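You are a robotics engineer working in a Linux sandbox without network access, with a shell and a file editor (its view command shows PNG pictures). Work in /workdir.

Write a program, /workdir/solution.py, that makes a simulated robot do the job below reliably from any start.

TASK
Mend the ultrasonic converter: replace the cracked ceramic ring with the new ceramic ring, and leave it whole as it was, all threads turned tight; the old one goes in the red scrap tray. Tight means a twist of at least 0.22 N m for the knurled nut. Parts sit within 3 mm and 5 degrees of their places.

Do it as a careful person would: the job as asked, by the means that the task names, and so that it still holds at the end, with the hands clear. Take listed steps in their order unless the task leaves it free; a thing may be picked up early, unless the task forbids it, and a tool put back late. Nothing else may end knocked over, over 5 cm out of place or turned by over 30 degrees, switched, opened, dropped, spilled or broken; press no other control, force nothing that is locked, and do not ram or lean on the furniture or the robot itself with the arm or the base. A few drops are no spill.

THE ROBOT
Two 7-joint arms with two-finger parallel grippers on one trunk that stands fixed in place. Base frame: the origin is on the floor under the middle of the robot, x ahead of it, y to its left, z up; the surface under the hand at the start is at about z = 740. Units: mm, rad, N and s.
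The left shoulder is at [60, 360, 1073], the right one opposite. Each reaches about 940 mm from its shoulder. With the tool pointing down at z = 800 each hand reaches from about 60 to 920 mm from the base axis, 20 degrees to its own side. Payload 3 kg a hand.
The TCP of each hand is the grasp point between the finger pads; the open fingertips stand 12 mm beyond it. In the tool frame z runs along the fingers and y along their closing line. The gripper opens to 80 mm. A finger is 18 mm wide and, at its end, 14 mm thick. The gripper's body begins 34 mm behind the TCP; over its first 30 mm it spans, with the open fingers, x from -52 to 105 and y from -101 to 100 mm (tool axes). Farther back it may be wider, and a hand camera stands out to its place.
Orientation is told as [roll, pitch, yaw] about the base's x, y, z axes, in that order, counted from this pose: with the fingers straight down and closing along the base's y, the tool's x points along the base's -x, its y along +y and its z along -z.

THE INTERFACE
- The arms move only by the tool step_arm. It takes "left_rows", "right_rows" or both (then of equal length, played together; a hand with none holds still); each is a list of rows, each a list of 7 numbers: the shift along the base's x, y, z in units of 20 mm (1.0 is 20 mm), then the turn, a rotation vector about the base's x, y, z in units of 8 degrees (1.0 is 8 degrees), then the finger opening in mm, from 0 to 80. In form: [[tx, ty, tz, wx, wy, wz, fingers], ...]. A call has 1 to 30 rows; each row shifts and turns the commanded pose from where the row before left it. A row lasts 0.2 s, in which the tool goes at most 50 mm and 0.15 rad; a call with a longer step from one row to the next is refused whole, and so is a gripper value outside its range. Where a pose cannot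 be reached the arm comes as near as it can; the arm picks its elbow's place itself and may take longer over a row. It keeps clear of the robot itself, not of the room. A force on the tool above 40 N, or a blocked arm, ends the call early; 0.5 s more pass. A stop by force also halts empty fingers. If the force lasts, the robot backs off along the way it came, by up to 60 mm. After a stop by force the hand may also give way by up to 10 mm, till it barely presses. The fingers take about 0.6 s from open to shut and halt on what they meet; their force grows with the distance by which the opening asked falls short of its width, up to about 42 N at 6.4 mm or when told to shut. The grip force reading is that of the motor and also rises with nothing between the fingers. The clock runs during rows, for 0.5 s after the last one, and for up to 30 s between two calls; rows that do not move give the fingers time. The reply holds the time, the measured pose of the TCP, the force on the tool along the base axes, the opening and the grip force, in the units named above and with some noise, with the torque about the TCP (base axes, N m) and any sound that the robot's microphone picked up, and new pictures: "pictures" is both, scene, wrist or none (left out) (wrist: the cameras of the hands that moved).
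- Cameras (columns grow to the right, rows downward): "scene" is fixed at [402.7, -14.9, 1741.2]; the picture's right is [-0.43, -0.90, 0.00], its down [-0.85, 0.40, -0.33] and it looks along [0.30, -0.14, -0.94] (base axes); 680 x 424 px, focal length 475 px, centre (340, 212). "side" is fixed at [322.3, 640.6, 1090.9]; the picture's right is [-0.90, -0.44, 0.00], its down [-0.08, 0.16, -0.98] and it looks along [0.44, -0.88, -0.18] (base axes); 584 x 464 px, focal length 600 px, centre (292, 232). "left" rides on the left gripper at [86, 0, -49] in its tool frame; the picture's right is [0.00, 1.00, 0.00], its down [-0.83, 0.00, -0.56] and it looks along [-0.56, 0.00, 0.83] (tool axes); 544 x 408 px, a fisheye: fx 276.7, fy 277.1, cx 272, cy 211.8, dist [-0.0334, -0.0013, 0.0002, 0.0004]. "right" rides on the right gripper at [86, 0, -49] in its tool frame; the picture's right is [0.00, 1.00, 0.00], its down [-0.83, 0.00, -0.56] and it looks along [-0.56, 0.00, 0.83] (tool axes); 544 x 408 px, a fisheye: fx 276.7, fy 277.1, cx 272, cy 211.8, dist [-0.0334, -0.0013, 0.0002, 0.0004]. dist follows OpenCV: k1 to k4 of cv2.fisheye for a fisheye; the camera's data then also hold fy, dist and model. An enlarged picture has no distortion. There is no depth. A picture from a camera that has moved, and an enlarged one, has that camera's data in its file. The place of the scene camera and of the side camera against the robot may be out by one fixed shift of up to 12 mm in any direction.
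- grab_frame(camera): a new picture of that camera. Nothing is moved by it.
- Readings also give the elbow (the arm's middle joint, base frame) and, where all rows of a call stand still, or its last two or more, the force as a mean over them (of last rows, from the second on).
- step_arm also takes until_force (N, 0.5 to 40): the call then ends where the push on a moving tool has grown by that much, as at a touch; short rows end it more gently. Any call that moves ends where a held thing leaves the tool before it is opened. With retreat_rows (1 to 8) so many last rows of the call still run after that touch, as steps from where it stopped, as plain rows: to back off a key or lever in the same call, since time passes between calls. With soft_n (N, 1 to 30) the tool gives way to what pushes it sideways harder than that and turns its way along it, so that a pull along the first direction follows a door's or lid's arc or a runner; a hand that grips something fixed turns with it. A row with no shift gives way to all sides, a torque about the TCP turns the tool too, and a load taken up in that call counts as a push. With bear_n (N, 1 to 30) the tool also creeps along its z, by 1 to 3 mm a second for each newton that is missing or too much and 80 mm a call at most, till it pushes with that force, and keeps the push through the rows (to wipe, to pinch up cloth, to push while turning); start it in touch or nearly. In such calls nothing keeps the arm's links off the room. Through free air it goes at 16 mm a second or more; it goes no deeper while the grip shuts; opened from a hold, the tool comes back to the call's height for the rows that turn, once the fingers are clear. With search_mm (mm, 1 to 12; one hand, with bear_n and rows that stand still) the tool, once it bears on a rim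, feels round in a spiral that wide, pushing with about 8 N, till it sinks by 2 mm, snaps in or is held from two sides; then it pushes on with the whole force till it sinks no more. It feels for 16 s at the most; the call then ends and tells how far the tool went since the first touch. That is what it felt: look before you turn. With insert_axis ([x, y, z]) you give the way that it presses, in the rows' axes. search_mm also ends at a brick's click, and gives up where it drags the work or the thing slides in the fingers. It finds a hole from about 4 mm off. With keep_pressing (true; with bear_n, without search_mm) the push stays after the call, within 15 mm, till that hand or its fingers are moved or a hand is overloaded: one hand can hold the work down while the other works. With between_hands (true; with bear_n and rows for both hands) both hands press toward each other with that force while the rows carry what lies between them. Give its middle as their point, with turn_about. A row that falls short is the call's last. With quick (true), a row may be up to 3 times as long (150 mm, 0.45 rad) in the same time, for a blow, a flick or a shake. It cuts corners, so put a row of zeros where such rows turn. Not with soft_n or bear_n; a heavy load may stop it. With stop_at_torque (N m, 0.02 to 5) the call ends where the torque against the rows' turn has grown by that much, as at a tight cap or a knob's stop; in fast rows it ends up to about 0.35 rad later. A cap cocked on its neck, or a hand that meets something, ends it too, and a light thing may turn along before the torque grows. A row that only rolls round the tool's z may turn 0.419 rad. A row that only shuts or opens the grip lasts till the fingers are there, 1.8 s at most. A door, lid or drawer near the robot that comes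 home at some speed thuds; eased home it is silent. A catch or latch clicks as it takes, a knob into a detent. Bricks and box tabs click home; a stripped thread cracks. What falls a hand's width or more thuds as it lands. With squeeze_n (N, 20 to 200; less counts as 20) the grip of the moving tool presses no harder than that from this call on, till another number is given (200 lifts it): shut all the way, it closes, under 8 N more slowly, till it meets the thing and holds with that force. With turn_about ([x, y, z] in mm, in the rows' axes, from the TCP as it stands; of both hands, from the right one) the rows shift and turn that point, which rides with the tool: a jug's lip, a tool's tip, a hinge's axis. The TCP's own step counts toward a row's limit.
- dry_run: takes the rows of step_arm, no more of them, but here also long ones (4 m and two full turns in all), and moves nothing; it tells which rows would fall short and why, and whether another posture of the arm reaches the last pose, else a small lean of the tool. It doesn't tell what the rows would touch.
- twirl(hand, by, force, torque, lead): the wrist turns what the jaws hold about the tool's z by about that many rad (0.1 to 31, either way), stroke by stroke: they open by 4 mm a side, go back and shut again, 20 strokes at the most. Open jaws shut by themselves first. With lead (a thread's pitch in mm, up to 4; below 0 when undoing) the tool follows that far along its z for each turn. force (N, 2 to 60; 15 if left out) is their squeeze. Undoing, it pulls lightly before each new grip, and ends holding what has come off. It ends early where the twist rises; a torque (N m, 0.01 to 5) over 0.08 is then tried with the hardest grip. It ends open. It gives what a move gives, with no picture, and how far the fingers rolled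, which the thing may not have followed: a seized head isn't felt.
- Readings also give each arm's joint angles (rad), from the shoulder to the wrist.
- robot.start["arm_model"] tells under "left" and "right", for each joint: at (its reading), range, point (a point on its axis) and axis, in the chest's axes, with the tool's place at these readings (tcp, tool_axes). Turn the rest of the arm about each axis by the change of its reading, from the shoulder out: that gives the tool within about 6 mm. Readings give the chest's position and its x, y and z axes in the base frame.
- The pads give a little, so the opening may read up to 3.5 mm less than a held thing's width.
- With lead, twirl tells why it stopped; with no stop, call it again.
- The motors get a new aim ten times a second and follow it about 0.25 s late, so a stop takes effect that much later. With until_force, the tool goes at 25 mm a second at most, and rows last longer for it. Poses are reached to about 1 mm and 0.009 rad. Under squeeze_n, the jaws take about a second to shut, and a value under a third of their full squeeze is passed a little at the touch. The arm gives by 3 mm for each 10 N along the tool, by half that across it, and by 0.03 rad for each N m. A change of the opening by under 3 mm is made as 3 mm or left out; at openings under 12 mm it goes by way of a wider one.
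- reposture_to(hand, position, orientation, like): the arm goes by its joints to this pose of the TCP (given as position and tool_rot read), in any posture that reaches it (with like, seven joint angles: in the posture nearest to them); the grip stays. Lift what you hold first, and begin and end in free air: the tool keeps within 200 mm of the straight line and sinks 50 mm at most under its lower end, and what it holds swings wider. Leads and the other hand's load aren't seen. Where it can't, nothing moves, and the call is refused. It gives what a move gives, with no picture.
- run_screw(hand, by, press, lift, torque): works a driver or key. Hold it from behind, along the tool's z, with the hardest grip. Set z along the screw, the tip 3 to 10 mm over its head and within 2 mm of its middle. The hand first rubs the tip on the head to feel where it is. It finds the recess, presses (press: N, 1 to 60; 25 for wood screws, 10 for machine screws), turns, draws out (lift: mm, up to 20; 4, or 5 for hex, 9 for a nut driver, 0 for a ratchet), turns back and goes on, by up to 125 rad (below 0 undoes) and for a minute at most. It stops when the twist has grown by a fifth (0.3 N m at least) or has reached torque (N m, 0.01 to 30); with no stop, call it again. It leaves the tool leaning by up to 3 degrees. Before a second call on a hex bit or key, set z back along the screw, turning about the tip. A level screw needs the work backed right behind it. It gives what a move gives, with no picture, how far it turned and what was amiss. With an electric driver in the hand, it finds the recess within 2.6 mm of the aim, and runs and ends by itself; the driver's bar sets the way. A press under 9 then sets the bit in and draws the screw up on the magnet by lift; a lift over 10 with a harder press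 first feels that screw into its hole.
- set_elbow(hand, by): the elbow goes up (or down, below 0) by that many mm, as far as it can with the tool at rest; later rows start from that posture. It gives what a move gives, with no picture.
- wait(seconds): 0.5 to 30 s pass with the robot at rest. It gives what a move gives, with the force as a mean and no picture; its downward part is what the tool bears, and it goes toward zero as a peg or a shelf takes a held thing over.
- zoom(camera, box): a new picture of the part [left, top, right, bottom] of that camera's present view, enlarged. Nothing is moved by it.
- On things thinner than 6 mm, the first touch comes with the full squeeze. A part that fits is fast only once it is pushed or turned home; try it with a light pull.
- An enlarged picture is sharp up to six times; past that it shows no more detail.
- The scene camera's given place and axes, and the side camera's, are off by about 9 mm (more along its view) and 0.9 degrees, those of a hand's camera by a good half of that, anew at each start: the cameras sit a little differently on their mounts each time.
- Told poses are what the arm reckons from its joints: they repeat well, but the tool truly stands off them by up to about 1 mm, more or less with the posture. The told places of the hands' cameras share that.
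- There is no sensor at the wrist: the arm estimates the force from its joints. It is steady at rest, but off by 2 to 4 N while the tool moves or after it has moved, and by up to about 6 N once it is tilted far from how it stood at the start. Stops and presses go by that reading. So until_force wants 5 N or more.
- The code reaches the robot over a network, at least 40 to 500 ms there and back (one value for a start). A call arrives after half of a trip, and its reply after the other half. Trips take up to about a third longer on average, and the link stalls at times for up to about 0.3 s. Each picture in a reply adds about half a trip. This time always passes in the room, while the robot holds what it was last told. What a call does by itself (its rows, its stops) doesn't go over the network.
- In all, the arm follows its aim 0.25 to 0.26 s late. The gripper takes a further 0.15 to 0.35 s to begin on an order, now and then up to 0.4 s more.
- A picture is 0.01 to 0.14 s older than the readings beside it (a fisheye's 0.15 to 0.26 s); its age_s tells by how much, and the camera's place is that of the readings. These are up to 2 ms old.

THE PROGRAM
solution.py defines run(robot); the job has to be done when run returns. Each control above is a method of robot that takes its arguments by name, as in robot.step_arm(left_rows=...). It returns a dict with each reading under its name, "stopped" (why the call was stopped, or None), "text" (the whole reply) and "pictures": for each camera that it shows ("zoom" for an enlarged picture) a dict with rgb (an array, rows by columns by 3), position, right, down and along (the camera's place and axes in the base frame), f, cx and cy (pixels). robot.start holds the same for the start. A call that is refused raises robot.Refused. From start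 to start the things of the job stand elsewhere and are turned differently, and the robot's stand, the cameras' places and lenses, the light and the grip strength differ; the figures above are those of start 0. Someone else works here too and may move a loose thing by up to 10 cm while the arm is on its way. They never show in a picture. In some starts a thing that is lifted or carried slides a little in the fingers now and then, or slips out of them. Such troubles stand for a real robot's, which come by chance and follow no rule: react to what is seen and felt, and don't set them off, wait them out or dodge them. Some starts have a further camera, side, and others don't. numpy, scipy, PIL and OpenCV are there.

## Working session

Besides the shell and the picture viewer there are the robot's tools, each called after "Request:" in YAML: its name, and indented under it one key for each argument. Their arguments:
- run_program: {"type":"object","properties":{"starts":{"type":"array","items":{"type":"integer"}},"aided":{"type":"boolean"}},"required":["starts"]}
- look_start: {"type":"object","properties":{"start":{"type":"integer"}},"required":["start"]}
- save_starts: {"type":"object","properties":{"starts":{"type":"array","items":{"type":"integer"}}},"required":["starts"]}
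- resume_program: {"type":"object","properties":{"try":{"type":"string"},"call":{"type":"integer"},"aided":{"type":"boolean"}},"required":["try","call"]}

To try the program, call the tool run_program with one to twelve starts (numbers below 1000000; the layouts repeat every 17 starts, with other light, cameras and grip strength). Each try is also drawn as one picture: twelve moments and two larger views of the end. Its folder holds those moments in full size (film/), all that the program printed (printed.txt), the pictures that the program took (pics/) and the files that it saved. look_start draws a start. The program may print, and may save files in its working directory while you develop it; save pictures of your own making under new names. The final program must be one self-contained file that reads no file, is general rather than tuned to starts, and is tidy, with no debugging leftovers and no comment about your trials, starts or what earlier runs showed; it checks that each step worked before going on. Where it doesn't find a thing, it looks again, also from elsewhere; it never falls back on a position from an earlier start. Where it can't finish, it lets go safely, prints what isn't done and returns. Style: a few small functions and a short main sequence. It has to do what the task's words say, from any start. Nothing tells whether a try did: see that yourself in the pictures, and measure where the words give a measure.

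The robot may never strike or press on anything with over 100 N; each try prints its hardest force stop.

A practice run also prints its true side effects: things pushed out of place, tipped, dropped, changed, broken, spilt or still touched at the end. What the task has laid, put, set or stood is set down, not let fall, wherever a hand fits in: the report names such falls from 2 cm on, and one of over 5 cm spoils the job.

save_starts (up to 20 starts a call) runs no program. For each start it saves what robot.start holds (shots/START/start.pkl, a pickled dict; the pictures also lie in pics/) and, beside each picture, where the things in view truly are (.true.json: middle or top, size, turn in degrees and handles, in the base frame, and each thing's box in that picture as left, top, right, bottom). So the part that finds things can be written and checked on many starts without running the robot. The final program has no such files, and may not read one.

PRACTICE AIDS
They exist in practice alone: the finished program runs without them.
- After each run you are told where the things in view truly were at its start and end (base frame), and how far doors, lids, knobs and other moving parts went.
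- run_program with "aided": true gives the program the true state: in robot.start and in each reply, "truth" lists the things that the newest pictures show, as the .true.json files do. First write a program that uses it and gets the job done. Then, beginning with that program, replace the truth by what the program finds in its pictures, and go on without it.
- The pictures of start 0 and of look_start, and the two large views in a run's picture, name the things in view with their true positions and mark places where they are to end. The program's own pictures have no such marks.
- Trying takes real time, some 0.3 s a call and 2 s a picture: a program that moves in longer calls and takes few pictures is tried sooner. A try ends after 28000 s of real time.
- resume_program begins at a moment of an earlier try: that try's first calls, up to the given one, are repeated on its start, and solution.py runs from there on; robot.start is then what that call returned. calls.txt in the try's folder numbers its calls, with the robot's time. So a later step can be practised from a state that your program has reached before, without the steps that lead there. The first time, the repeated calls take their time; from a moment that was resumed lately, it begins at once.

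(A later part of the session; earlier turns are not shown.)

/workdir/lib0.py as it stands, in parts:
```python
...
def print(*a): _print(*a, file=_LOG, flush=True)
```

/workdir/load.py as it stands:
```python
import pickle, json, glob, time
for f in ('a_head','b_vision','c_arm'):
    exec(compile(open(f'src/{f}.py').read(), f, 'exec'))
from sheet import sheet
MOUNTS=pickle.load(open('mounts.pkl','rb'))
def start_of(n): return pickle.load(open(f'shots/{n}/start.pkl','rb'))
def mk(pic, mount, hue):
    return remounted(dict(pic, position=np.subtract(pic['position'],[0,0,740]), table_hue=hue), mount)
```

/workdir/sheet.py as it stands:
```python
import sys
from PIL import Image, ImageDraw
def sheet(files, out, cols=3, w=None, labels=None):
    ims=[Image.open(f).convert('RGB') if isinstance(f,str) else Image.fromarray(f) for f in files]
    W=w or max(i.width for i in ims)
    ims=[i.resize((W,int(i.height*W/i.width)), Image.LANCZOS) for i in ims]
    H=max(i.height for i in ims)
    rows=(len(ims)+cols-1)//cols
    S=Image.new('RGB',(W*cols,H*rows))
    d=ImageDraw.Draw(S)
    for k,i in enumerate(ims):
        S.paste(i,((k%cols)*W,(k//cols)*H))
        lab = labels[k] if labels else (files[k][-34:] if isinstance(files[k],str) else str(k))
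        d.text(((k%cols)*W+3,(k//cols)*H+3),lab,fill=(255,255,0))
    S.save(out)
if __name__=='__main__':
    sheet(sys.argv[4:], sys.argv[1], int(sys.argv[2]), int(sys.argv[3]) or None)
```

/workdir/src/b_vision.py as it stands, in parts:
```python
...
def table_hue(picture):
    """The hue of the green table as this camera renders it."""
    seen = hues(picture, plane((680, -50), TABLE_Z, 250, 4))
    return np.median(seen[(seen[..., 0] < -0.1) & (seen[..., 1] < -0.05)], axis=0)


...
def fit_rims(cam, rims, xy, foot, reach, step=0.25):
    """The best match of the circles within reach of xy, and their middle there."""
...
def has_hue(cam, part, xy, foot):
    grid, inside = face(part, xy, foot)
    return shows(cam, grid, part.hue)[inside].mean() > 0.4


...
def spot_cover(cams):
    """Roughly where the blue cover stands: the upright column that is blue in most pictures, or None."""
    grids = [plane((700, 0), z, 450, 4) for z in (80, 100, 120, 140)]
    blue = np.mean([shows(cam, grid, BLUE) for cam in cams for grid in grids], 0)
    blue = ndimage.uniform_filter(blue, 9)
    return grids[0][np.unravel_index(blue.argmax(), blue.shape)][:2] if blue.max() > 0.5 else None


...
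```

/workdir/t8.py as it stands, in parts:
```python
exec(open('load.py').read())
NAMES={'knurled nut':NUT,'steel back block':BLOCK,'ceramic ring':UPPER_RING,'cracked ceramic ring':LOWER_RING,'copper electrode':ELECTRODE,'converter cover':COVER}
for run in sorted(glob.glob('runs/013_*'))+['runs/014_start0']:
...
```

```bash
cd /workdir && cat > t9.py <<'E'
exec(open('load.py').read())
NAMES={'knurled nut':NUT,'steel back block':BLOCK,'ceramic ring':UPPER_RING,'cracked ceramic ring':LOWER_RING,'copper electrode':ELECTRODE,'converter cover':COVER,'cover':COVER}
for n in (2,3,6,7,9,13):
    rec=pickle.load(open(f'runs/013_start{n}/rec.pkl','rb'))
    s=start_of(n); mount=MOUNTS[n]; hue=table_hue(s['pictures']['right'])
    C=[t for t in rec[[r['tag'] for r in rec].index('cover')]['truth'] if 'cover' in t['name']][0]['centre'][:2]
    print(n)
    for r in rec:
        if r['side']!='right': continue
        kind,_,name=r['tag'].partition(' ')
        if name not in NAMES: continue
        part=NAMES[name]; cam=mk(r['zoom'],mount,hue)
        if kind=='held':
            out=[]
            for d in range(-6,5,2):
                sc,xy=fit_rims(cam,part.rims,r['p'][:2],r['p'][2]-740-part.grip+d,8)
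                out.append('%+d:%.2f(%.1f,%.1f)'%(d,sc,*(xy-r['p'][:2])))
            print('  held %-18s'%name,' '.join(out))
        if kind=='stack':
            out=[]
            for p in STACK:
                fits=[(*fit_rims(cam,p.rims,np.array(C),p.seat+d,2,0.3),d) for d in range(-2,int(STUD_TIP-p.seat) if p!=COVER else 8,2)]
                sc,xy,d=max(fits,key=lambda f:f[0])
                out.append('%s %.2f@%d%s'%(p.name[:5],sc,d,'H' if has_hue(cam,p,xy,p.seat+d) else ''))
            print('  stack %-18s'%name,' | '.join(out))
        if kind=='parked' and n in (2,3,13):
            out=[]
            for p in (COVER,NUT,BLOCK,UPPER_RING,ELECTRODE):
                fits=[(*fit_rims(cam,p.rims,r['p'][:2],d,12),d) for d in (0,4,10)]
                sc,xy,d=max(fits,key=lambda f:f[0])
                out.append('%s %s%s'%(p.name[:5],'/'.join('%.2f'%f[0] for f in fits),'H' if has_hue(cam,p,xy,d) else ''))
            print('  table %-18s'%name,' | '.join(out))
E
python3 t9.py; grep -h "touch knob" runs/013*/log.txt | cut -c1-120
```

```text
2
  held cover              -6:0.19(-1.4,-2.0) -4:0.32(7.4,-0.9) -2:0.38(3.7,-0.8) +0:0.36(0.2,-0.9) +2:0.35(-3.3,-1.0) +4:0.27(-7.0,-1.0)
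  table converter cover    cover 0.60/0.50/0.34H | nut 0.06/0.08/0.16 | back  0.08/0.10/0.10 | upper 0.06/0.07/0.08 | elect 0.07/0.06/0.07
  stack knurled nut        cover 0.10@-2 | nut 0.64@0H | back  0.27@8H | upper 0.32@0 | elect 0.32@8 | lower 0.32@10
  held knurled nut        -6:0.70(6.3,-0.8) -4:0.81(3.1,-0.8) -2:0.68(0.1,-0.8) +0:0.42(-3.5,-1.0) +2:0.32(-4.7,-1.0) +4:0.29(-6.5,-0.8)
  table knurled nut        cover 0.03/0.03/0.00 | nut 0.92/0.69/0.36H | back  0.25/0.22/0.18H | upper 0.32/0.29/0.25 | elect 0.30/0.30/0.29
  stack steel back block   cover 0.04@6 | nut 0.13@14H | back  0.62@0H | upper 0.62@18 | elect 0.62@26 | lower 0.62@28
  held steel back block   -6:0.31(6.4,-0.5) -4:0.44(5.6,-1.2) -2:0.80(1.7,-1.1) +0:0.71(-1.6,-1.1) +2:0.46(-5.7,-1.1) +4:0.27(-6.6,-1.2)
  table steel back block   cover 0.03/0.02/0.00 | nut 0.21/0.19/0.26H | back  0.90/0.59/0.29H | upper 0.31/0.40/0.90 | elect 0.34/0.31/0.40
  stack ceramic ring       cover 0.05@6 | nut 0.16@14H | back  0.15@30H | upper 0.68@0H | elect 0.68@8 | lower 0.68@10H
  held ceramic ring       -6:0.37(-3.3,-0.7) -4:0.40(4.9,-0.6) -2:0.68(1.4,-0.8) +0:0.76(-1.3,-0.8) +2:0.49(-4.0,-0.8) +4:0.34(-7.5,-0.0)
  table ceramic ring       cover 0.03/0.00/0.00 | nut 0.32/0.41/0.43 | back  0.50/0.32/0.14 | upper 0.97/0.70/0.50H | elect 0.54/0.90/0.70
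  stack copper electrode   cover 0.05@6 | nut 0.17@14H | back  0.18@28H | upper 0.20@-2 | elect 0.61@0H | lower 0.61@2
3
  held cover              -6:0.19(-1.0,-1.6) -4:0.30(7.5,-0.2) -2:0.38(3.9,-0.1) +0:0.38(0.3,0.0) +2:0.37(-3.1,-0.0) +4:0.27(-6.9,-0.1)
  table converter cover    cover 0.59/0.50/0.34H | nut 0.08/0.15/0.15 | back  0.09/0.11/0.12 | upper 0.06/0.08/0.09 | elect 0.08/0.07/0.08
  stack knurled nut        cover 0.09@-2 | nut 0.64@0H | back  0.31@22H | upper 0.31@40 | elect 0.31@10 | lower 0.31@50
  held knurled nut        -6:0.40(7.8,-0.2) -4:0.54(4.8,-0.3) -2:0.73(1.4,0.2) +0:0.65(-1.9,0.3) +2:0.40(-5.8,-0.0) +4:0.28(-7.5,0.1)
  table knurled nut        cover 0.00/0.00/0.00 | nut 0.91/0.69/0.36H | back  0.25/0.22/0.18H | upper 0.31/0.29/0.25 | elect 0.31/0.29/0.29
  stack steel back block   cover 0.09@-2 | nut 0.11@-2H | back  0.64@0H | upper 0.64@18 | elect 0.64@26 | lower 0.64@28
  held steel back block   -6:0.28(7.7,0.7) -4:0.49(5.7,0.1) -2:0.82(1.7,-0.2) +0:0.77(-1.6,-0.2) +2:0.49(-6.0,0.0) +4:0.29(-6.9,-0.1)
  table steel back block   cover 0.02/0.00/0.00 | nut 0.20/0.21/0.25H | back  0.90/0.57/0.29H | upper 0.31/0.40/0.90 | elect 0.35/0.33/0.40
  stack ceramic ring       cover 0.09@0 | nut 0.10@0 | back  0.08@4 | upper 0.67@0H | elect 0.67@8 | lower 0.67@10H
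  held ceramic ring       -6:0.32(-2.1,0.4) -4:0.39(6.9,-0.4) -2:0.60(3.3,0.2) +0:0.82(-0.0,0.3) +2:0.55(-3.2,0.6) +4:0.38(-7.3,0.5)
  table ceramic ring       cover 0.00/0.00/0.00 | nut 0.31/0.39/0.43 | back  0.49/0.31/0.14 | upper 0.98/0.70/0.49H | elect 0.53/0.90/0.70
  stack copper electrode   cover 0.09@0 | nut 0.11@0 | back  0.08@18 | upper 0.24@-2 | elect 0.60@0H | lower 0.60@2
6
  held cover              -6:0.20(-0.8,-2.4) -4:0.20(7.9,-0.7) -2:0.30(5.7,-0.8) +0:0.37(2.0,-0.8) +2:0.37(-2.2,-0.9) +4:0.29(-4.4,-1.2)
  stack knurled nut        cover 0.15@0 | nut 0.70@2H | back  0.34@12H | upper 0.34@30 | elect 0.34@38 | lower 0.34@40
  held knurled nut        -6:0.17(7.8,-0.7) -4:0.34(7.5,-0.5) -2:0.46(5.1,-1.1) +0:0.66(2.0,-1.0) +2:0.73(-1.2,-1.0) +4:0.49(-4.3,-1.1)
  stack steel back block   cover 0.05@4 | nut 0.15@0H | back  0.69@2H | upper 0.69@20 | elect 0.69@28 | lower 0.69@30
  held steel back block   -6:0.24(7.0,0.2) -4:0.32(7.7,-0.9) -2:0.51(3.4,-0.7) +0:0.82(-0.6,-0.8) +2:0.66(-3.9,-0.8) +4:0.37(-7.9,-1.2)
  stack ceramic ring       cover 0.05@4 | nut 0.13@0 | back  0.10@20 | upper 0.68@0H | elect 0.68@8 | lower 0.68@10H
  held ceramic ring       -6:0.36(-2.2,-1.2) -4:0.31(6.7,-0.7) -2:0.46(2.6,-1.2) +0:0.75(-0.1,-1.1) +2:0.57(-3.0,-1.1) +4:0.35(-6.8,-0.8)
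  stack copper electrode   cover 0.05@2 | nut 0.14@0 | back  0.09@16 | upper 0.35@-2 | elect 0.62@2H | lower 0.62@4
7
  held cover              -6:0.19(-1.8,0.1) -4:0.20(2.6,-0.6) -2:0.32(0.7,-0.4) +0:0.33(1.1,-0.4) +2:0.33(-3.3,-0.3) +4:0.24(-7.5,0.3)
  stack knurled nut        cover 0.09@6 | nut 0.76@0H | back  0.35@10H | upper 0.35@28 | elect 0.35@36 | lower 0.35@38
  held knurled nut        -6:0.21(7.8,-0.3) -4:0.44(7.0,0.1) -2:0.62(3.1,-0.4) +0:0.66(-0.7,-0.5) +2:0.44(-5.1,-0.6) +4:0.28(-7.0,-0.5)
  stack steel back block   cover 0.07@-2 | nut 0.16@14H | back  0.59@0H | upper 0.59@18 | elect 0.59@26 | lower 0.59@28
  held steel back block   -6:0.39(7.4,0.7) -4:0.63(3.4,-0.5) -2:0.79(-0.6,-0.7) +0:0.50(-5.0,-0.8) +2:0.26(-6.8,-0.7) +4:0.21(1.3,-0.7)
  stack ceramic ring       cover 0.08@-2 | nut 0.17@2H | back  0.15@16H | upper 0.68@0H | elect 0.68@8 | lower 0.68@10H
  held ceramic ring       -6:0.30(-4.4,-0.6) -4:0.39(4.4,-0.4) -2:0.68(0.4,-0.3) +0:0.60(-2.9,-0.4) +2:0.36(-6.9,-0.4) +4:0.20(-7.2,-0.2)
  stack copper electrode   cover 0.07@-2 | nut 0.15@2H | back  0.16@16H | upper 0.21@-2 | elect 0.56@0H | lower 0.56@2
9
  held cover              -6:0.22(5.5,-0.5) -4:0.36(7.5,-0.2) -2:0.37(4.2,-0.2) +0:0.43(0.4,-0.0) +2:0.34(-2.0,-0.1) +4:0.29(-5.5,-0.4)
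  stack knurled nut        cover 0.09@2 | nut 0.68@0H | back  0.30@10H | upper 0.30@-2 | elect 0.30@6 | lower 0.30@8
  held knurled nut        -6:0.23(8.0,0.1) -4:0.43(7.3,0.0) -2:0.60(4.6,0.1) +0:0.77(1.6,0.3) +2:0.73(-1.4,0.3) +4:0.53(-4.4,-0.0)
  stack steel back block   cover 0.10@6 | nut 0.20@14H | back  0.62@0H | upper 0.62@18 | elect 0.62@26 | lower 0.62@28
  held steel back block   -6:0.32(7.8,-0.5) -4:0.53(5.6,-0.4) -2:0.78(2.3,-0.2) +0:0.71(-0.7,-0.1) +2:0.43(-4.6,-0.0) +4:0.31(-7.9,0.9)
  stack ceramic ring       cover 0.11@4 | nut 0.24@14H | back  0.24@28H | upper 0.67@0H | elect 0.67@8 | lower 0.67@10H
  held ceramic ring       -6:0.39(-0.5,-0.5) -4:0.45(7.5,-0.9) -2:0.66(4.4,-0.6) +0:0.78(1.6,-0.4) +2:0.55(-1.1,-0.2) +4:0.36(-5.0,-0.0)
  stack copper electrode   cover 0.11@4 | nut 0.24@14H | back  0.24@28H | upper 0.38@-2 | elect 0.61@0H | lower 0.61@2
13
  held cover              -6:0.18(-1.7,-2.1) -4:0.28(1.8,-1.0) -2:0.35(3.0,-0.8) +0:0.34(-1.4,-0.8) +2:0.29(-4.0,-1.1) +4:0.24(-7.7,-1.2)
  table converter cover    cover 0.57/0.48/0.32H | nut 0.09/0.13/0.15 | back  0.09/0.11/0.12 | upper 0.07/0.07/0.09 | elect 0.08/0.07/0.07
  stack knurled nut        cover 0.08@0 | nut 0.72@0H | back  0.33@12H | upper 0.33@30 | elect 0.33@38 | lower 0.33@40
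  held knurled nut        -6:0.30(7.9,-1.0) -4:0.47(6.8,-0.5) -2:0.70(3.0,-1.1) +0:0.71(-0.6,-1.1) +2:0.44(-4.8,-1.2) +4:0.33(2.1,-1.3)
  table knurled nut        cover 0.00/0.00/0.00 | nut 0.93/0.67/0.35H | back  0.25/0.22/0.20H | upper 0.29/0.28/0.25 | elect 0.31/0.27/0.28
  stack steel back block   cover 0.07@-2 | nut 0.10@0H | back  0.63@0H | upper 0.63@18 | elect 0.63@26 | lower 0.63@28
  held steel back block   -6:0.28(7.7,0.0) -4:0.49(5.9,-0.8) -2:0.82(1.3,-1.0) +0:0.71(-2.4,-1.0) +2:0.43(-7.2,-1.0) +4:0.27(-7.8,-2.1)
  table steel back block   cover 0.00/0.00/0.00 | nut 0.22/0.22/0.27H | back  0.90/0.61/0.28H | upper 0.32/0.37/0.90 | elect 0.34/0.33/0.37
  stack ceramic ring       cover 0.07@-2 | nut 0.10@0 | back  0.08@20 | upper 0.69@0H | elect 0.69@8 | lower 0.69@10H
  held ceramic ring       -6:0.29(7.8,0.1) -4:0.45(5.3,-0.8) -2:0.66(1.5,-0.8) +0:0.64(-1.8,-0.7) +2:0.42(-5.6,-0.6) +4:0.23(-7.8,-1.8)
  table ceramic ring       cover 0.00/0.00/0.00 | nut 0.30/0.32/0.48 | back  0.44/0.40/0.16 | upper 0.83/0.89/0.44H | elect 0.42/0.60/0.89
  stack copper electrode   cover 0.07@-2 | nut 0.12@0 | back  0.09@20 | upper 0.09@38 | elect 0.61@-2 | lower 0.61@0H
touch knob t=12.5 [770.0, -60.2, 917.8] [0.0, 0.002, 0.0] F [-0.9, 0.7, 1.0] T [-0.25, 0.04, 0.01] w 0.0 31.0 stopped in
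touch knob t=42.8 [770.1, -60.3, 918.1] [0.0, 0.0, 0.002] F [-2.4, -1.5, 0.8] T [0.23, -0.2, 0.03] w 0.0 26.6 stopped in
touch knob t=35.0 [770.5, -59.9, 918.2] [-0.002, 0.0, 0.0] F [-1.9, 0.4, 1.8] T [0.03, -0.26, 0.1] w 0.0 30.8 stopped in
touch knob t=14.5 [770.5, -59.9, 917.9] [0.0, 0.0, 0.0] F [-0.1, 1.8, 0.4] T [-0.01, 0.02, -0.3] w 0.0 31.6 stopped in r
touch knob t=11.4 [769.7, -60.2, 918.3] [0.0, 0.0, 0.0] F [1.6, -1.8, 3.4] T [0.16, 0.14, 0.0] w 0.0 30.5 stopped in row
touch knob t=43.3 [770.1, -59.1, 917.8] [0.0, 0.002, 0.002] F [0.8, 0.7, -0.2] T [-0.1, 0.15, 0.13] w 0.0 28.4 stopped i
touch knob t=34.2 [770.2, -10.3, 918.4] [0.0, 0.0, -0.002] F [-0.4, -1.4, 1.7] T [0.21, -0.13, 0.18] w 0.0 32.4 stopped 
touch knob t=38.4 [769.8, -59.5, 918.6] [0.0, 0.0, 0.0] F [-0.1, 1.5, 2.0] T [-0.23, 0.04, 0.08] w 0.0 28.4 stopped in r
touch knob t=35.7 [769.9, -59.5, 917.8] [0.0, -0.002, 0.0] F [0.5, -0.3, 2.1] T [-0.02, 0.13, 0.21] w 0.0 30.0 stopped i
touch knob t=34.6 [770.5, -10.1, 918.4] [0.0, 0.0, 0.0] F [1.1, -0.4, 0.3] T [-0.16, 0.02, -0.08] w 0.0 31.8 stopped in 
touch knob t=35.2 [769.5, -59.4, 917.9] [-0.002, 0.0, 0.0] F [0.2, 0.4, 1.9] T [-0.03, 0.31, -0.14] w 0.0 32.9 stopped i
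touch knob t=34.5 [769.4, -9.4, 917.9] [0.0, 0.0, 0.0] F [0.2, -0.9, -0.1] T [0.22, 0.05, -0.1] w 0.0 28.7 stopped in ro
```

```bash
cd /workdir && grep -h "twirl\|twist\|thread" runs/01[3678]*/log.txt | cut -c1-330 | head -40; python3 - <<'E'
import pickle
s=pickle.load(open('shots/0/start.pkl','rb'))
print(s['text'])
E
tail -5 runs/016_start0/calls.txt | cut -c1-400; ls runs/016_start0
```

```text
twirl t=52.4 [770.6, -60.6, 879.6] [-0.002, 0.0, 3.006] F [0.7, -0.1, 1.3] T [-0.13, 0.01, 0.05] w 45.1 0.2 None ['fingers rolled: -3.002', 'strokes: 2']
twirl t=117.6 [770.0, -60.5, 883.2] [0.002, 0.009, -2.225] F [-0.5, -0.1, -0.4] T [-0.07, 0.16, -0.17] w 45.5 0.1 None ['fingers rolled: -13.614', 'strokes: 5']
twirl t=182.2 [770.0, -60.5, 886.6] [-0.007, 0.016, -2.396] F [-0.9, -0.4, 0.5] T [-0.1, -0.18, -0.13] w 45.4 0.0 None ['fingers rolled: -12.392', 'strokes: 5']
twirl t=229.9 [769.5, -60.8, 893.5] [-0.012, 0.016, -2.389] F [1.1, 0.5, 0.1] T [-0.26, 0.04, -0.01] w 29.4 20.4 it has come off its thread and is still held ['fingers rolled: -9.425', 'strokes: 4']
twirl t=90.8 [769.1, -59.7, 901.0] [-0.002, -0.003, 2.994] F [-1.9, -0.5, -0.2] T [0.14, -0.1, -0.1] w 32.0 0.0 None ['fingers rolled: -3.002', 'strokes: 2']
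twirl t=160.3 [769.5, -59.9, 903.8] [0.0, -0.004, -2.25] F [-2.0, -1.4, 1.5] T [0.16, -0.18, 0.0] w 31.3 0.1 None ['fingers rolled: -13.631', 'strokes: 6']
twirl t=229.3 [769.2, -60.9, 906.8] [0.002, 0.002, -2.253] F [-2.1, -0.6, -0.1] T [0.07, -0.26, -0.01] w 31.3 0.0 None ['fingers rolled: -12.584', 'strokes: 6']
twirl t=297.7 [769.6, -60.1, 910.0] [0.001, -0.002, -2.25] F [-2.2, -1.3, -0.1] T [0.13, -0.14, -0.02] w 31.3 0.0 None ['fingers rolled: -12.584', 'strokes: 6']
twirl t=366.9 [769.8, -60.1, 913.8] [0.0, -0.004, -2.43] F [-1.9, -1.3, -0.2] T [0.1, -0.27, -0.09] w 31.0 0.0 None ['fingers rolled: -12.409', 'strokes: 6']
twirl t=464.4 [770.2, -59.5, 918.4] [-0.002, 0.005, 2.277] F [-0.8, -1.1, 0.9] T [-0.02, -0.04, -0.06] w 0.0 37.1 the grip shut on nothing ['fingers rolled: -15.603', 'strokes: 7']
twirl t=74.8 [768.9, -60.9, 901.0] [-0.002, 0.001, 3.004] F [0.5, -1.1, 3.0] T [0.17, 0.11, 0.11] w 31.3 0.0 None ['fingers rolled: -3.002', 'strokes: 2']
twirl t=144.9 [769.6, -61.6, 903.8] [0.0, 0.019, -2.251] F [0.4, 2.1, 1.4] T [-0.09, 0.02, 0.01] w 31.3 0.1 None ['fingers rolled: -13.631', 'strokes: 6']
twirl t=211.9 [769.1, -61.7, 906.9] [0.002, 0.026, -2.262] F [-2.5, 0.8, 2.0] T [-0.02, -0.34, 0.08] w 31.5 0.2 None ['fingers rolled: -12.584', 'strokes: 6']
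twirl t=279.7 [770.1, -60.6, 909.2] [-0.002, 0.027, -2.257] F [-0.4, 0.9, 1.7] T [-0.08, -0.16, 0.25] w 31.3 0.1 None ['fingers rolled: -12.584', 'strokes: 6']
twirl t=348.2 [770.1, -60.5, 912.2] [-0.009, 0.028, -2.246] F [-0.2, 1.2, 3.2] T [-0.07, -0.13, 0.17] w 30.9 0.1 None ['fingers rolled: -12.584', 'strokes: 6']
twirl t=416.7 [770.2, -60.7, 914.7] [-0.005, 0.025, -2.414] F [-1.6, 0.0, 3.8] T [0.15, -0.24, 0.15] w 30.9 0.1 None ['fingers rolled: -12.409', 'strokes: 6']
twirl t=459.7 [769.9, -60.8, 919.6] [0.002, 0.023, -2.415] F [0.2, -0.1, 3.5] T [0.13, -0.04, 0.12] w 4.2 0.0 the grip shut on nothing ['fingers rolled: -9.425', 'strokes: 4']
twirl t=64.2 [770.5, -60.4, 879.2] [0.0, 0.0, 2.998] F [-0.9, 1.1, -0.4] T [-0.09, -0.16, -0.21] w 45.1 0.0 None ['fingers rolled: -3.002', 'strokes: 2']
twirl t=128.3 [770.2, -60.0, 882.5] [0.003, 0.009, -2.227] F [-0.6, 0.9, -1.2] T [0.12, -0.07, -0.09] w 45.6 0.0 None ['fingers rolled: -13.614', 'strokes: 5']
twirl t=192.8 [769.3, -60.7, 885.9] [-0.003, 0.01, -2.4] F [-0.3, 0.9, -1.2] T [-0.11, -0.06, -0.21] w 45.4 0.1 None ['fingers rolled: -12.392', 'strokes: 5']
twirl t=255.3 [769.8, -60.3, 894.4] [-0.005, 0.01, -2.4] F [-0.9, 0.7, -0.7] T [-0.01, -0.15, -0.14] w 29.3 20.0 it has come off its thread and is still held ['fingers rolled: -12.566', 'strokes: 5']
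twirl t=49.9 [770.1, -60.3, 879.8] [0.0, 0.001, 3.0] F [1.4, -1.1, 0.9] T [0.02, 0.1, 0.18] w 45.1 0.2 None ['fingers rolled: -3.002', 'strokes: 2']
twirl t=117.3 [769.8, -60.6, 882.9] [-0.002, 0.007, -2.236] F [3.3, -3.1, 0.3] T [0.28, 0.4, -0.06] w 45.6 0.1 None ['fingers rolled: -13.614', 'strokes: 5']
twirl t=182.7 [770.2, -60.1, 886.3] [-0.004, -0.003, -2.409] F [1.0, 0.8, 0.8] T [-0.24, 0.24, -0.06] w 45.4 0.0 None ['fingers rolled: -12.392', 'strokes: 5']
twirl t=232.3 [769.6, -61.1, 893.4] [0.01, -0.005, -2.398] F [3.6, 0.0, 0.5] T [0.14, 0.51, 0.0] w 29.4 20.0 it has come off its thread and is still held ['fingers rolled: -9.425', 'strokes: 4']
twirl t=90.5 [768.9, -59.4, 879.8] [-0.002, -0.002, 3.002] F [-0.3, 1.6, -1.9] T [-0.18, -0.05, 0.06] w 45.2 0.1 None ['fingers rolled: -3.002', 'strokes: 2']
twirl t=156.2 [769.2, -59.4, 884.4] [0.005, 0.004, -2.229] F [1.1, 1.2, -1.9] T [-0.09, 0.11, 0.0] w 45.2 0.0 None ['fingers rolled: -13.614', 'strokes: 5']
twirl t=220.8 [769.4, -59.2, 887.3] [-0.002, 0.008, -2.397] F [1.1, 0.7, -2.9] T [-0.18, 0.08, 0.04] w 45.2 0.0 None ['fingers rolled: -12.392', 'strokes: 5']
twirl t=293.6 [769.2, -59.5, 895.3] [-0.003, -0.014, 1.166] F [1.8, 1.2, -2.7] T [-0.19, 0.23, -0.07] w 28.9 17.1 it has come off its thread and is still held ['fingers rolled: -10.891', 'strokes: 6']
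twirl t=73.0 [770.5, -10.5, 879.8] [0.0, 0.003, 3.0] F [-0.2, -1.1, 0.0] T [0.04, -0.1, 0.01] w 45.1 0.1 None ['fingers rolled: -3.002', 'strokes: 2']
twirl t=137.5 [770.5, -10.2, 883.5] [-0.009, 0.003, -2.407] F [0.5, -1.3, 0.0] T [0.09, 0.07, -0.08] w 45.6 0.0 None ['fingers rolled: -13.439', 'strokes: 5']
twirl t=201.0 [770.6, -10.3, 886.5] [-0.003, 0.005, -2.404] F [-0.1, -0.8, 0.3] T [0.06, -0.13, 0.06] w 45.6 0.1 None ['fingers rolled: -12.566', 'strokes: 5']
twirl t=263.0 [770.2, -10.9, 895.1] [0.002, 0.004, -2.393] F [-0.8, 0.0, -0.9] T [0.03, -0.15, -0.05] w 29.4 16.4 it has come off its thread and is still held ['fingers rolled: -12.566', 'strokes: 5']
twirl t=80.4 [770.0, -60.2, 879.8] [0.0, 0.002, 3.0] F [0.7, -0.5, 0.6] T [0.16, 0.01, 0.14] w 45.1 0.0 None ['fingers rolled: -3.002', 'strokes: 2']
twirl t=145.2 [770.0, -60.3, 883.0] [-0.004, 0.002, -2.226] F [1.9, -0.3, 0.7] T [0.07, 0.14, 0.05] w 45.6 0.0 None ['fingers rolled: -13.614', 'strokes: 5']
twirl t=208.4 [769.8, -60.2, 886.4] [0.005, -0.006, -2.393] F [-0.9, -0.7, -0.9] T [0.15, -0.18, 0.12] w 45.6 0.1 None ['fingers rolled: -12.392', 'strokes: 5']
twirl t=278.6 [769.8, -60.0, 893.2] [0.002, 0.015, 1.169] F [1.3, -0.8, -1.1] T [-0.06, 0.02, -0.04] w 28.8 19.3 it has come off its thread and is still held ['fingers rolled: -10.891', 'strokes: 6']
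twirl t=78.3 [771.3, -60.3, 879.5] [0.0, 0.0, 3.005] F [-1.7, -0.2, -1.9] T [0.0, -0.43, -0.05] w 45.2 0.2 None ['fingers rolled: -3.002', 'strokes: 2']
twirl t=142.3 [770.0, -60.5, 882.6] [0.007, 0.005, -2.217] F [0.0, -0.1, 0.8] T [0.06, -0.23, 0.11] w 45.5 0.1 None ['fingers rolled: -13.614', 'strokes: 5']
twirl t=205.6 [770.4, -60.5, 886.1] [-0.005, 0.003, -2.386] F [-0.5, 0.8, -1.0] T [-0.11, -0.29, 0.04] w 45.5 0.1 None ['fingers rolled: -12.392', 'strokes: 5']
t: 0.0
left_position: [491.9, 174.9, 1133.9]
left_tool_rot: [0.0, -0.002, 0.0]
left_wrist_force: [0.0, 0.0, 0.0]
left_wrist_torque: [-0.01, 0.0, -0.01]
left_gripper_width: 80.0
left_finger_force: 0.1
left_joint angles: [0.225, -0.281, 0.162, 2.21, 0.047, 1.208, 0.365]
left_elbow: [48.1, 349.0, 1399.0]
right_position: [548.3, -346.4, 1157.7]
right_tool_rot: [0.0, 0.002, 0.0]
right_wrist_force: [0.0, 0.1, 0.0]
right_wrist_torque: [0.0, 0.01, 0.01]
right_gripper_width: 80.0
right_finger_force: 0.1
right_joint angles: [0.04, -0.225, -0.01, 2.096, -0.002, 1.272, 0.03]
right_elbow: [70.2, -361.1, 1399.0]
chest position: [-0.1, 0.1, 1073.0]
chest axes: [[1.0, 0.0, 0.0], [0.0, 1.0, 0.0], [0.0, 0.0, 1.0]]
320 678.4 s step_arm
321 678.5 s grab_frame
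322 679.6 s step_arm
323 681.0 s step_arm
324 681.1 s grab_frame
calls.txt
film
film.png
log.txt
pics
printed.txt
solution.py
```

```bash
cd /workdir && for r in 016 017 018; do echo == $r; cut -c1-300 runs/${r}_start0/log.txt | tail -32; done; cat runs/018_start0/printed.txt | tail -20 | cut -c1-300
```

```text
== 016
open yaw 149.9 [769.7, -60.1, 879.8] F [1.1, 1.4, -0.1] T [-0.32, -0.01, -0.14] 45.0 0.1 ([770.0, -60.0, 872.0], -2.0, [865.0, 879.0])
shut yaw 149.9 [769.6, -60.2, 879.8] F [-0.4, 0.2, 0.9] T [-0.37, -0.05, -0.11] 29.1 42.0 ([770.0, -60.0, 872.0], -2.0, [865.0, 879.0])
    None [-0.08, 0.09, -0.08]
turn yaw 90.3 [769.8, -60.0, 879.5] F [1.1, -0.6, -0.9] T [-0.11, 0.17, -0.08] 29.1 41.8 ([770.0, -60.0, 872.0], -61.0, [865.0, 879.0])
    None [-0.42, 0.2, 0.01]
turn yaw 30.1 [770.2, -60.3, 879.2] F [3.9, 1.9, 0.7] T [-0.43, 0.18, 0.02] 29.1 41.6 ([770.0, -60.0, 872.0], -121.0, [865.0, 879.0])
    None [-0.25, 0.24, -0.1]
turn yaw -30.0 [770.1, -60.8, 879.0] F [5.8, -1.0, 0.9] T [-0.24, 0.25, -0.13] 29.1 41.7 ([770.0, -60.0, 871.0], 178.0, [864.0, 878.0])
    stopped in row 9 (right hand): the torque grew by the amount asked; the commanded pose is now the measured one [-0.42, 0.36, 0.14]
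turn yaw -63.4 [770.0, -61.0, 878.9] F [1.7, 1.3, -0.1] T [-0.42, 0.33, 0.14] 29.1 41.9 ([770.0, -60.0, 871.0], 145.0, [864.0, 878.0])
more yaw -65.7 [770.0, -61.0, 878.9] F [1.2, -0.6, 0.7] T [-0.19, 0.28, 0.08] 29.1 41.6 ([770.0, -60.0, 871.0], 143.0, [864.0, 878.0])
more yaw -67.5 [770.0, -61.0, 878.9] F [0.0, 0.2, 1.0] T [-0.22, 0.27, 0.14] 29.1 42.0 ([770.0, -60.0, 871.0], 141.0, [864.0, 878.0])
more yaw -69.6 [770.0, -61.0, 878.9] F [-0.1, -0.5, -0.7] T [-0.2, 0.15, 0.17] 29.1 42.6 ([770.0, -60.0, 871.0], 139.0, [864.0, 878.0])
more yaw -71.4 [770.0, -61.0, 878.9] F [0.0, -0.3, 1.8] T [-0.24, 0.29, 0.08] 29.1 42.2 ([770.0, -60.0, 871.0], 137.0, [864.0, 878.0])
more yaw -73.5 [770.0, -61.0, 878.9] F [-0.2, 0.0, -0.4] T [-0.23, 0.05, 0.1] 29.1 42.1 ([770.0, -60.0, 871.0], 135.0, [864.0, 878.0])
more yaw -75.5 [770.0, -61.0, 878.9] F [1.4, 0.6, 0.3] T [-0.27, 0.2, -0.02] 29.1 42.1 ([770.0, -60.0, 871.0], 133.0, [864.0, 878.0])
more yaw -77.6 [770.0, -61.0, 878.8] F [0.2, 0.0, -0.2] T [-0.17, 0.09, -0.05] 29.1 41.8 ([770.0, -60.0, 871.0], 131.0, [864.0, 878.0])
more yaw -79.7 [770.0, -61.0, 878.8] F [1.2, 0.9, 0.1] T [-0.2, 0.06, -0.07] 29.1 41.7 ([770.0, -60.0, 871.0], 129.0, [864.0, 878.0])
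more yaw -81.4 [770.0, -61.0, 878.8] F [-0.3, 1.2, 1.5] T [-0.29, -0.12, -0.14] 29.1 42.7 ([770.0, -60.0, 871.0], 127.0, [864.0, 878.0])
more yaw -83.6 [769.9, -61.0, 878.8] F [-0.4, -0.1, 1.5] T [-0.21, 0.09, -0.11] 29.1 42.1 ([770.0, -60.0, 871.0], 125.0, [864.0, 878.0])
open yaw -83.6 [769.9, -61.0, 878.8] F [0.6, 0.1, 1.1] T [-0.23, 0.15, -0.1] 45.1 0.2 ([770.0, -60.0, 871.0], 125.0, [864.0, 878.0])
== 017
more yaw 36.3 [770.8, -60.1, 880.6] F [3.2, -0.4, -0.1] T [-0.01, 0.16, -0.11] 28.9 42.2 ([770.0, -60.0, 871.0], 101.0, [864.0, 878.0])
more yaw 32.2 [770.8, -60.1, 880.6] F [2.9, -1.7, 0.2] T [-0.02, 0.11, -0.06] 28.9 41.8 ([770.0, -60.0, 871.0], 98.0, [864.0, 878.0])
more yaw 28.2 [770.5, -60.4, 880.7] F [2.8, -0.9, 0.8] T [-0.22, 0.01, 0.1] 28.9 41.9 ([770.0, -60.0, 871.0], 95.0, [864.0, 878.0])
more yaw 23.8 [770.0, -60.6, 880.7] F [2.1, -2.7, 1.0] T [-0.33, 0.03, -0.04] 28.5 42.4 ([770.0, -60.0, 871.0], 95.0, [864.0, 878.0])
more yaw 20.2 [770.4, -60.4, 880.6] F [2.6, -3.2, 1.7] T [-0.6, 0.07, 0.04] 28.4 42.3 ([770.0, -60.0, 871.0], 94.0, [864.0, 878.0])
more yaw 16.4 [770.5, -60.4, 880.6] F [0.4, -2.9, 0.8] T [-0.48, 0.09, -0.06] 28.4 41.6 ([770.0, -60.0, 871.0], 91.0, [864.0, 878.0])
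more yaw 12.4 [770.8, -60.4, 880.6] F [1.9, -3.0, 0.3] T [-0.26, 0.2, -0.09] 28.4 42.3 ([770.0, -60.0, 871.0], 88.0, [864.0, 878.0])
more yaw 8.4 [770.8, -60.5, 880.6] F [2.7, -3.3, 2.3] T [0.07, 0.01, 0.14] 28.4 41.5 ([770.0, -60.0, 871.0], 85.0, [864.0, 878.0])
more yaw 4.7 [770.8, -60.5, 880.6] F [0.4, -3.2, 0.7] T [-0.51, 0.12, 0.11] 28.5 42.1 ([770.0, -60.0, 871.0], 83.0, [864.0, 878.0])
more yaw 0.8 [770.6, -60.6, 880.6] F [2.6, -4.1, 1.2] T [0.29, 0.05, 0.09] 28.6 42.0 ([770.0, -60.0, 871.0], 82.0, [864.0, 878.0])
more yaw -3.5 [770.3, -60.7, 880.5] F [-0.1, -4.4, 1.8] T [-0.2, -0.01, -0.03] 29.0 42.0 ([770.0, -60.0, 871.0], 82.0, [864.0, 878.0])
more yaw -7.8 [770.0, -60.8, 880.3] F [3.1, -2.7, 1.5] T [0.12, 0.2, 0.08] 29.1 42.3 ([770.0, -60.0, 871.0], 81.0, [864.0, 878.0])
more yaw -11.8 [770.3, -60.9, 880.3] F [0.7, -3.5, 2.0] T [-0.2, 0.32, -0.12] 29.0 41.6 ([770.0, -60.0, 871.0], 81.0, [864.0, 878.0])
more yaw -15.9 [770.0, -60.8, 880.3] F [-0.1, -3.5, 0.4] T [0.16, 0.17, -0.04] 28.8 42.2 ([770.0, -60.0, 871.0], 81.0, [864.0, 878.0])
more yaw -20.2 [770.5, -61.0, 880.3] F [0.3, -3.8, 0.7] T [-0.31, -0.08, -0.2] 28.5 42.5 ([770.0, -60.0, 871.0], 81.0, [864.0, 878.0])
more yaw -23.8 [769.9, -60.7, 880.2] F [-2.3, -2.1, 1.5] T [-0.54, 0.15, -0.12] 28.4 42.3 ([770.0, -60.0, 871.0], 81.0, [864.0, 878.0])
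more yaw -27.4 [770.2, -60.9, 880.2] F [-0.7, -3.1, 1.2] T [-0.16, 0.2, 0.12] 28.5 41.4 ([770.0, -60.0, 871.0], 81.0, [864.0, 878.0])
more yaw -31.4 [769.8, -60.6, 880.2] F [-1.9, -2.6, 0.4] T [-0.09, -0.1, 0.14] 28.7 42.0 ([770.0, -60.0, 871.0], 80.0, [864.0, 878.0])
more yaw -35.5 [769.9, -60.7, 880.1] F [-2.7, -4.1, 2.1] T [-0.34, 0.14, 0.08] 29.0 42.2 ([770.0, -60.0, 871.0], 80.0, [864.0, 878.0])
more yaw -39.5 [770.1, -60.7, 880.1] F [-2.9, -5.3, 2.0] T [0.22, -0.28, 0.16] 29.1 41.8 ([770.0, -60.0, 871.0], 80.0, [864.0, 878.0])
more yaw -44.0 [770.1, -60.8, 880.0] F [0.4, -3.6, 0.1] T [-0.45, 0.39, 0.03] 29.0 42.2 ([770.0, -60.0, 871.0], 79.0, [864.0, 878.0])
more yaw -48.0 [769.9, -60.6, 879.9] F [-2.8, -2.7, 1.4] T [-0.39, 0.21, -0.08] 28.8 41.5 ([770.0, -60.0, 871.0], 79.0, [864.0, 878.0])
more yaw -52.0 [769.8, -60.3, 879.9] F [-1.8, -3.6, 0.9] T [0.0, -0.09, -0.05] 28.5 42.5 ([770.0, -60.0, 871.0], 80.0, [864.0, 878.0])
more yaw -55.5 [769.1, -59.4, 880.0] F [-2.9, -1.7, 1.3] T [-0.47, 0.34, 0.13] 28.4 42.0 ([770.0, -60.0, 871.0], 79.0, [864.0, 878.0])
more yaw -59.5 [769.4, -59.8, 880.0] F [-1.9, -2.2, 1.7] T [-0.32, 0.63, 0.52] 28.5 42.4 ([770.0, -60.0, 871.0], 79.0, [864.0, 878.0])
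more yaw -63.4 [769.3, -59.6, 880.0] F [-1.8, -0.6, -0.3] T [-0.22, 0.39, 0.28] 28.7 42.2 ([770.0, -60.0, 871.0], 78.0, [864.0, 878.0])
more yaw -67.6 [769.3, -59.3, 880.2] F [-0.4, 1.3, -0.6] T [-0.3, 0.6, 0.15] 29.0 41.8 ([770.0, -60.0, 871.0], 78.0, [864.0, 878.0])
more yaw -71.6 [769.8, -60.2, 880.2] F [-1.4, -0.1, -0.8] T [-0.23, 0.14, 0.03] 29.1 42.5 ([770.0, -60.0, 871.0], 78.0, [864.0, 878.0])
more yaw -75.9 [769.9, -60.3, 880.2] F [-2.7, -2.2, -0.5] T [-0.04, 0.16, -0.22] 29.0 41.9 ([770.0, -60.0, 871.0], 78.0, [864.0, 878.0])
more yaw -79.7 [769.9, -60.0, 880.2] F [-3.0, -1.1, 1.0] T [-0.21, 0.28, -0.23] 28.8 41.7 ([770.0, -60.0, 871.0], 78.0, [864.0, 878.0])
more yaw -84.1 [769.9, -59.8, 880.2] F [-1.3, 0.5, 1.5] T [-0.12, 0.16, -0.22] 28.5 41.7 ([770.0, -60.0, 871.0], 78.0, [864.0, 878.0])
open yaw -84.2 [769.9, -59.8, 880.3] F [-1.2, 0.7, 0.7] T [-0.09, -0.15, -0.1] 44.5 0.1 ([770.0, -60.0, 871.0], 78.0, [864.0, 878.0])
== 018
twirl 0.3 t=702.0 [769.9, -60.0, 879.3] [0.0, 0.005, 1.319] F [1.0, -0.5, 0.4] T [-0.14, 0.12, -0.11] w 45.4 0.1 the twist at the wrist rose to the torque asked for ['fingers rolled: 0.541', 'strokes: 2']
[('ceramic r', -71.0), ('copper el', 178.0), ('ceramic r', -90.0), ('steel bac', -90.0), ('knurled n', 91.0)]
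twirl 0.3 t=715.2 [770.0, -60.0, 879.2] [0.002, 0.003, 1.237] F [0.0, 0.3, -0.8] T [-0.17, -0.01, -0.05] w 44.4 0.0 the twist at the wrist rose to the torque asked for ['fingers rolled: 0.017', 'strokes: 2']
[('ceramic r', -71.0), ('copper el', 178.0), ('ceramic r', -90.0), ('steel bac', -90.0), ('knurled n', 85.0)]
twirl 0.5 t=728.2 [770.1, -60.1, 879.2] [0.002, 0.004, 1.14] F [-0.6, 0.7, 0.5] T [-0.28, -0.21, -0.12] w 44.5 0.0 the twist at the wrist rose to the torque asked for ['fingers rolled: 0.017', 'strokes: 2']
[('ceramic r', -71.0), ('copper el', 178.0), ('ceramic r', -90.0), ('steel bac', -90.0), ('knurled n', 82.0)]
twirl 0.5 t=746.9 [769.8, -60.8, 878.9] [0.0, 0.002, 0.241] F [-1.3, -0.4, 0.0] T [-0.19, -0.15, -0.01] w 43.9 0.1 None ['fingers rolled: 3.002', 'strokes: 3']
[('ceramic r', -71.0), ('copper el', 178.0), ('ceramic r', -91.0), ('steel bac', -91.0), ('knurled n', 81.0)]
0.5 0.5 [-0.16, 0.52, -0.03]
roll t=760.0 [770.3, -60.6, 879.3] [0.0, -0.003, 0.045] F [-1.1, -0.9, 0.8] T [-0.29, 0.2, -0.01] w 28.5 40.7 stopped in row 24 (right hand): the torque grew by the amount asked; the commanded pose is now the measured one []
[('ceramic r', -71.0), ('copper el', 177.0), ('ceramic r', -91.0), ('steel bac', -92.0), ('knurled n', 80.0)]
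1 0.5 [-0.28, -0.16, 0.17]
roll t=771.0 [769.9, -60.8, 880.0] [0.0, -0.003, -0.094] F [0.9, -2.2, 0.4] T [-0.18, -0.08, 0.29] w 28.9 42.3 None []
[('ceramic r', -71.0), ('copper el', 177.0), ('ceramic r', -92.0), ('steel bac', -92.0), ('knurled n', 79.0)]
2 0.5 [-0.13, -0.15, 0.05]
roll t=780.6 [770.4, -60.5, 879.6] [-0.002, -0.004, -0.093] F [3.5, -0.7, -1.5] T [-0.27, -0.01, 0.35] w 28.9 42.1 None []
[('ceramic r', -72.0), ('copper el', 177.0), ('ceramic r', -92.0), ('steel bac', -92.0), ('knurled n', 78.0)]
0.5 0.8 [-0.18, 0.1, 0.05]
roll t=792.3 [770.1, -60.5, 879.5] [0.0, -0.002, 0.499] F [0.9, -0.1, -0.3] T [-0.14, 0.17, 0.07] w 28.5 42.3 stopped in row 17 (right hand): the torque grew by the amount asked; the commanded pose is now the measured one []
[('ceramic r', -72.0), ('copper el', 176.0), ('ceramic r', -92.0), ('steel bac', -93.0), ('knurled n', 77.0)]
1 0.8 [-0.32, -0.1, -0.19]
roll t=803.3 [769.8, -60.7, 879.3] [0.0, -0.003, -0.086] F [-2.8, -2.4, 1.1] T [-0.23, -0.16, 0.55] w 28.8 41.9 None []
[('ceramic r', -72.0), ('copper el', 176.0), ('ceramic r', -93.0), ('steel bac', -93.0), ('knurled n', 76.0)]
2 0.8 [-0.15, -0.2, -0.08]
roll t=812.6 [770.1, -60.7, 879.1] [0.0, -0.002, -0.087] F [0.7, -2.2, 1.2] T [-0.44, 0.22, 0.3] w 28.7 41.7 None []
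[('ceramic r', -72.0), ('copper el', 176.0), ('ceramic r', -93.0), ('steel bac', -94.0), ('knurled n', 76.0)]
2.9 2 [-0.12, -0.06, -0.05]
roll t=821.9 [770.1, -60.4, 879.2] [-0.002, 0.0, -0.035] F [-1.7, -3.2, 1.8] T [-0.12, -0.04, 0.37] w 28.5 41.8 None []
[('ceramic r', -72.0), ('copper el', 176.0), ('ceramic r', -93.0), ('steel bac', -94.0), ('knurled n', 75.0)]
```

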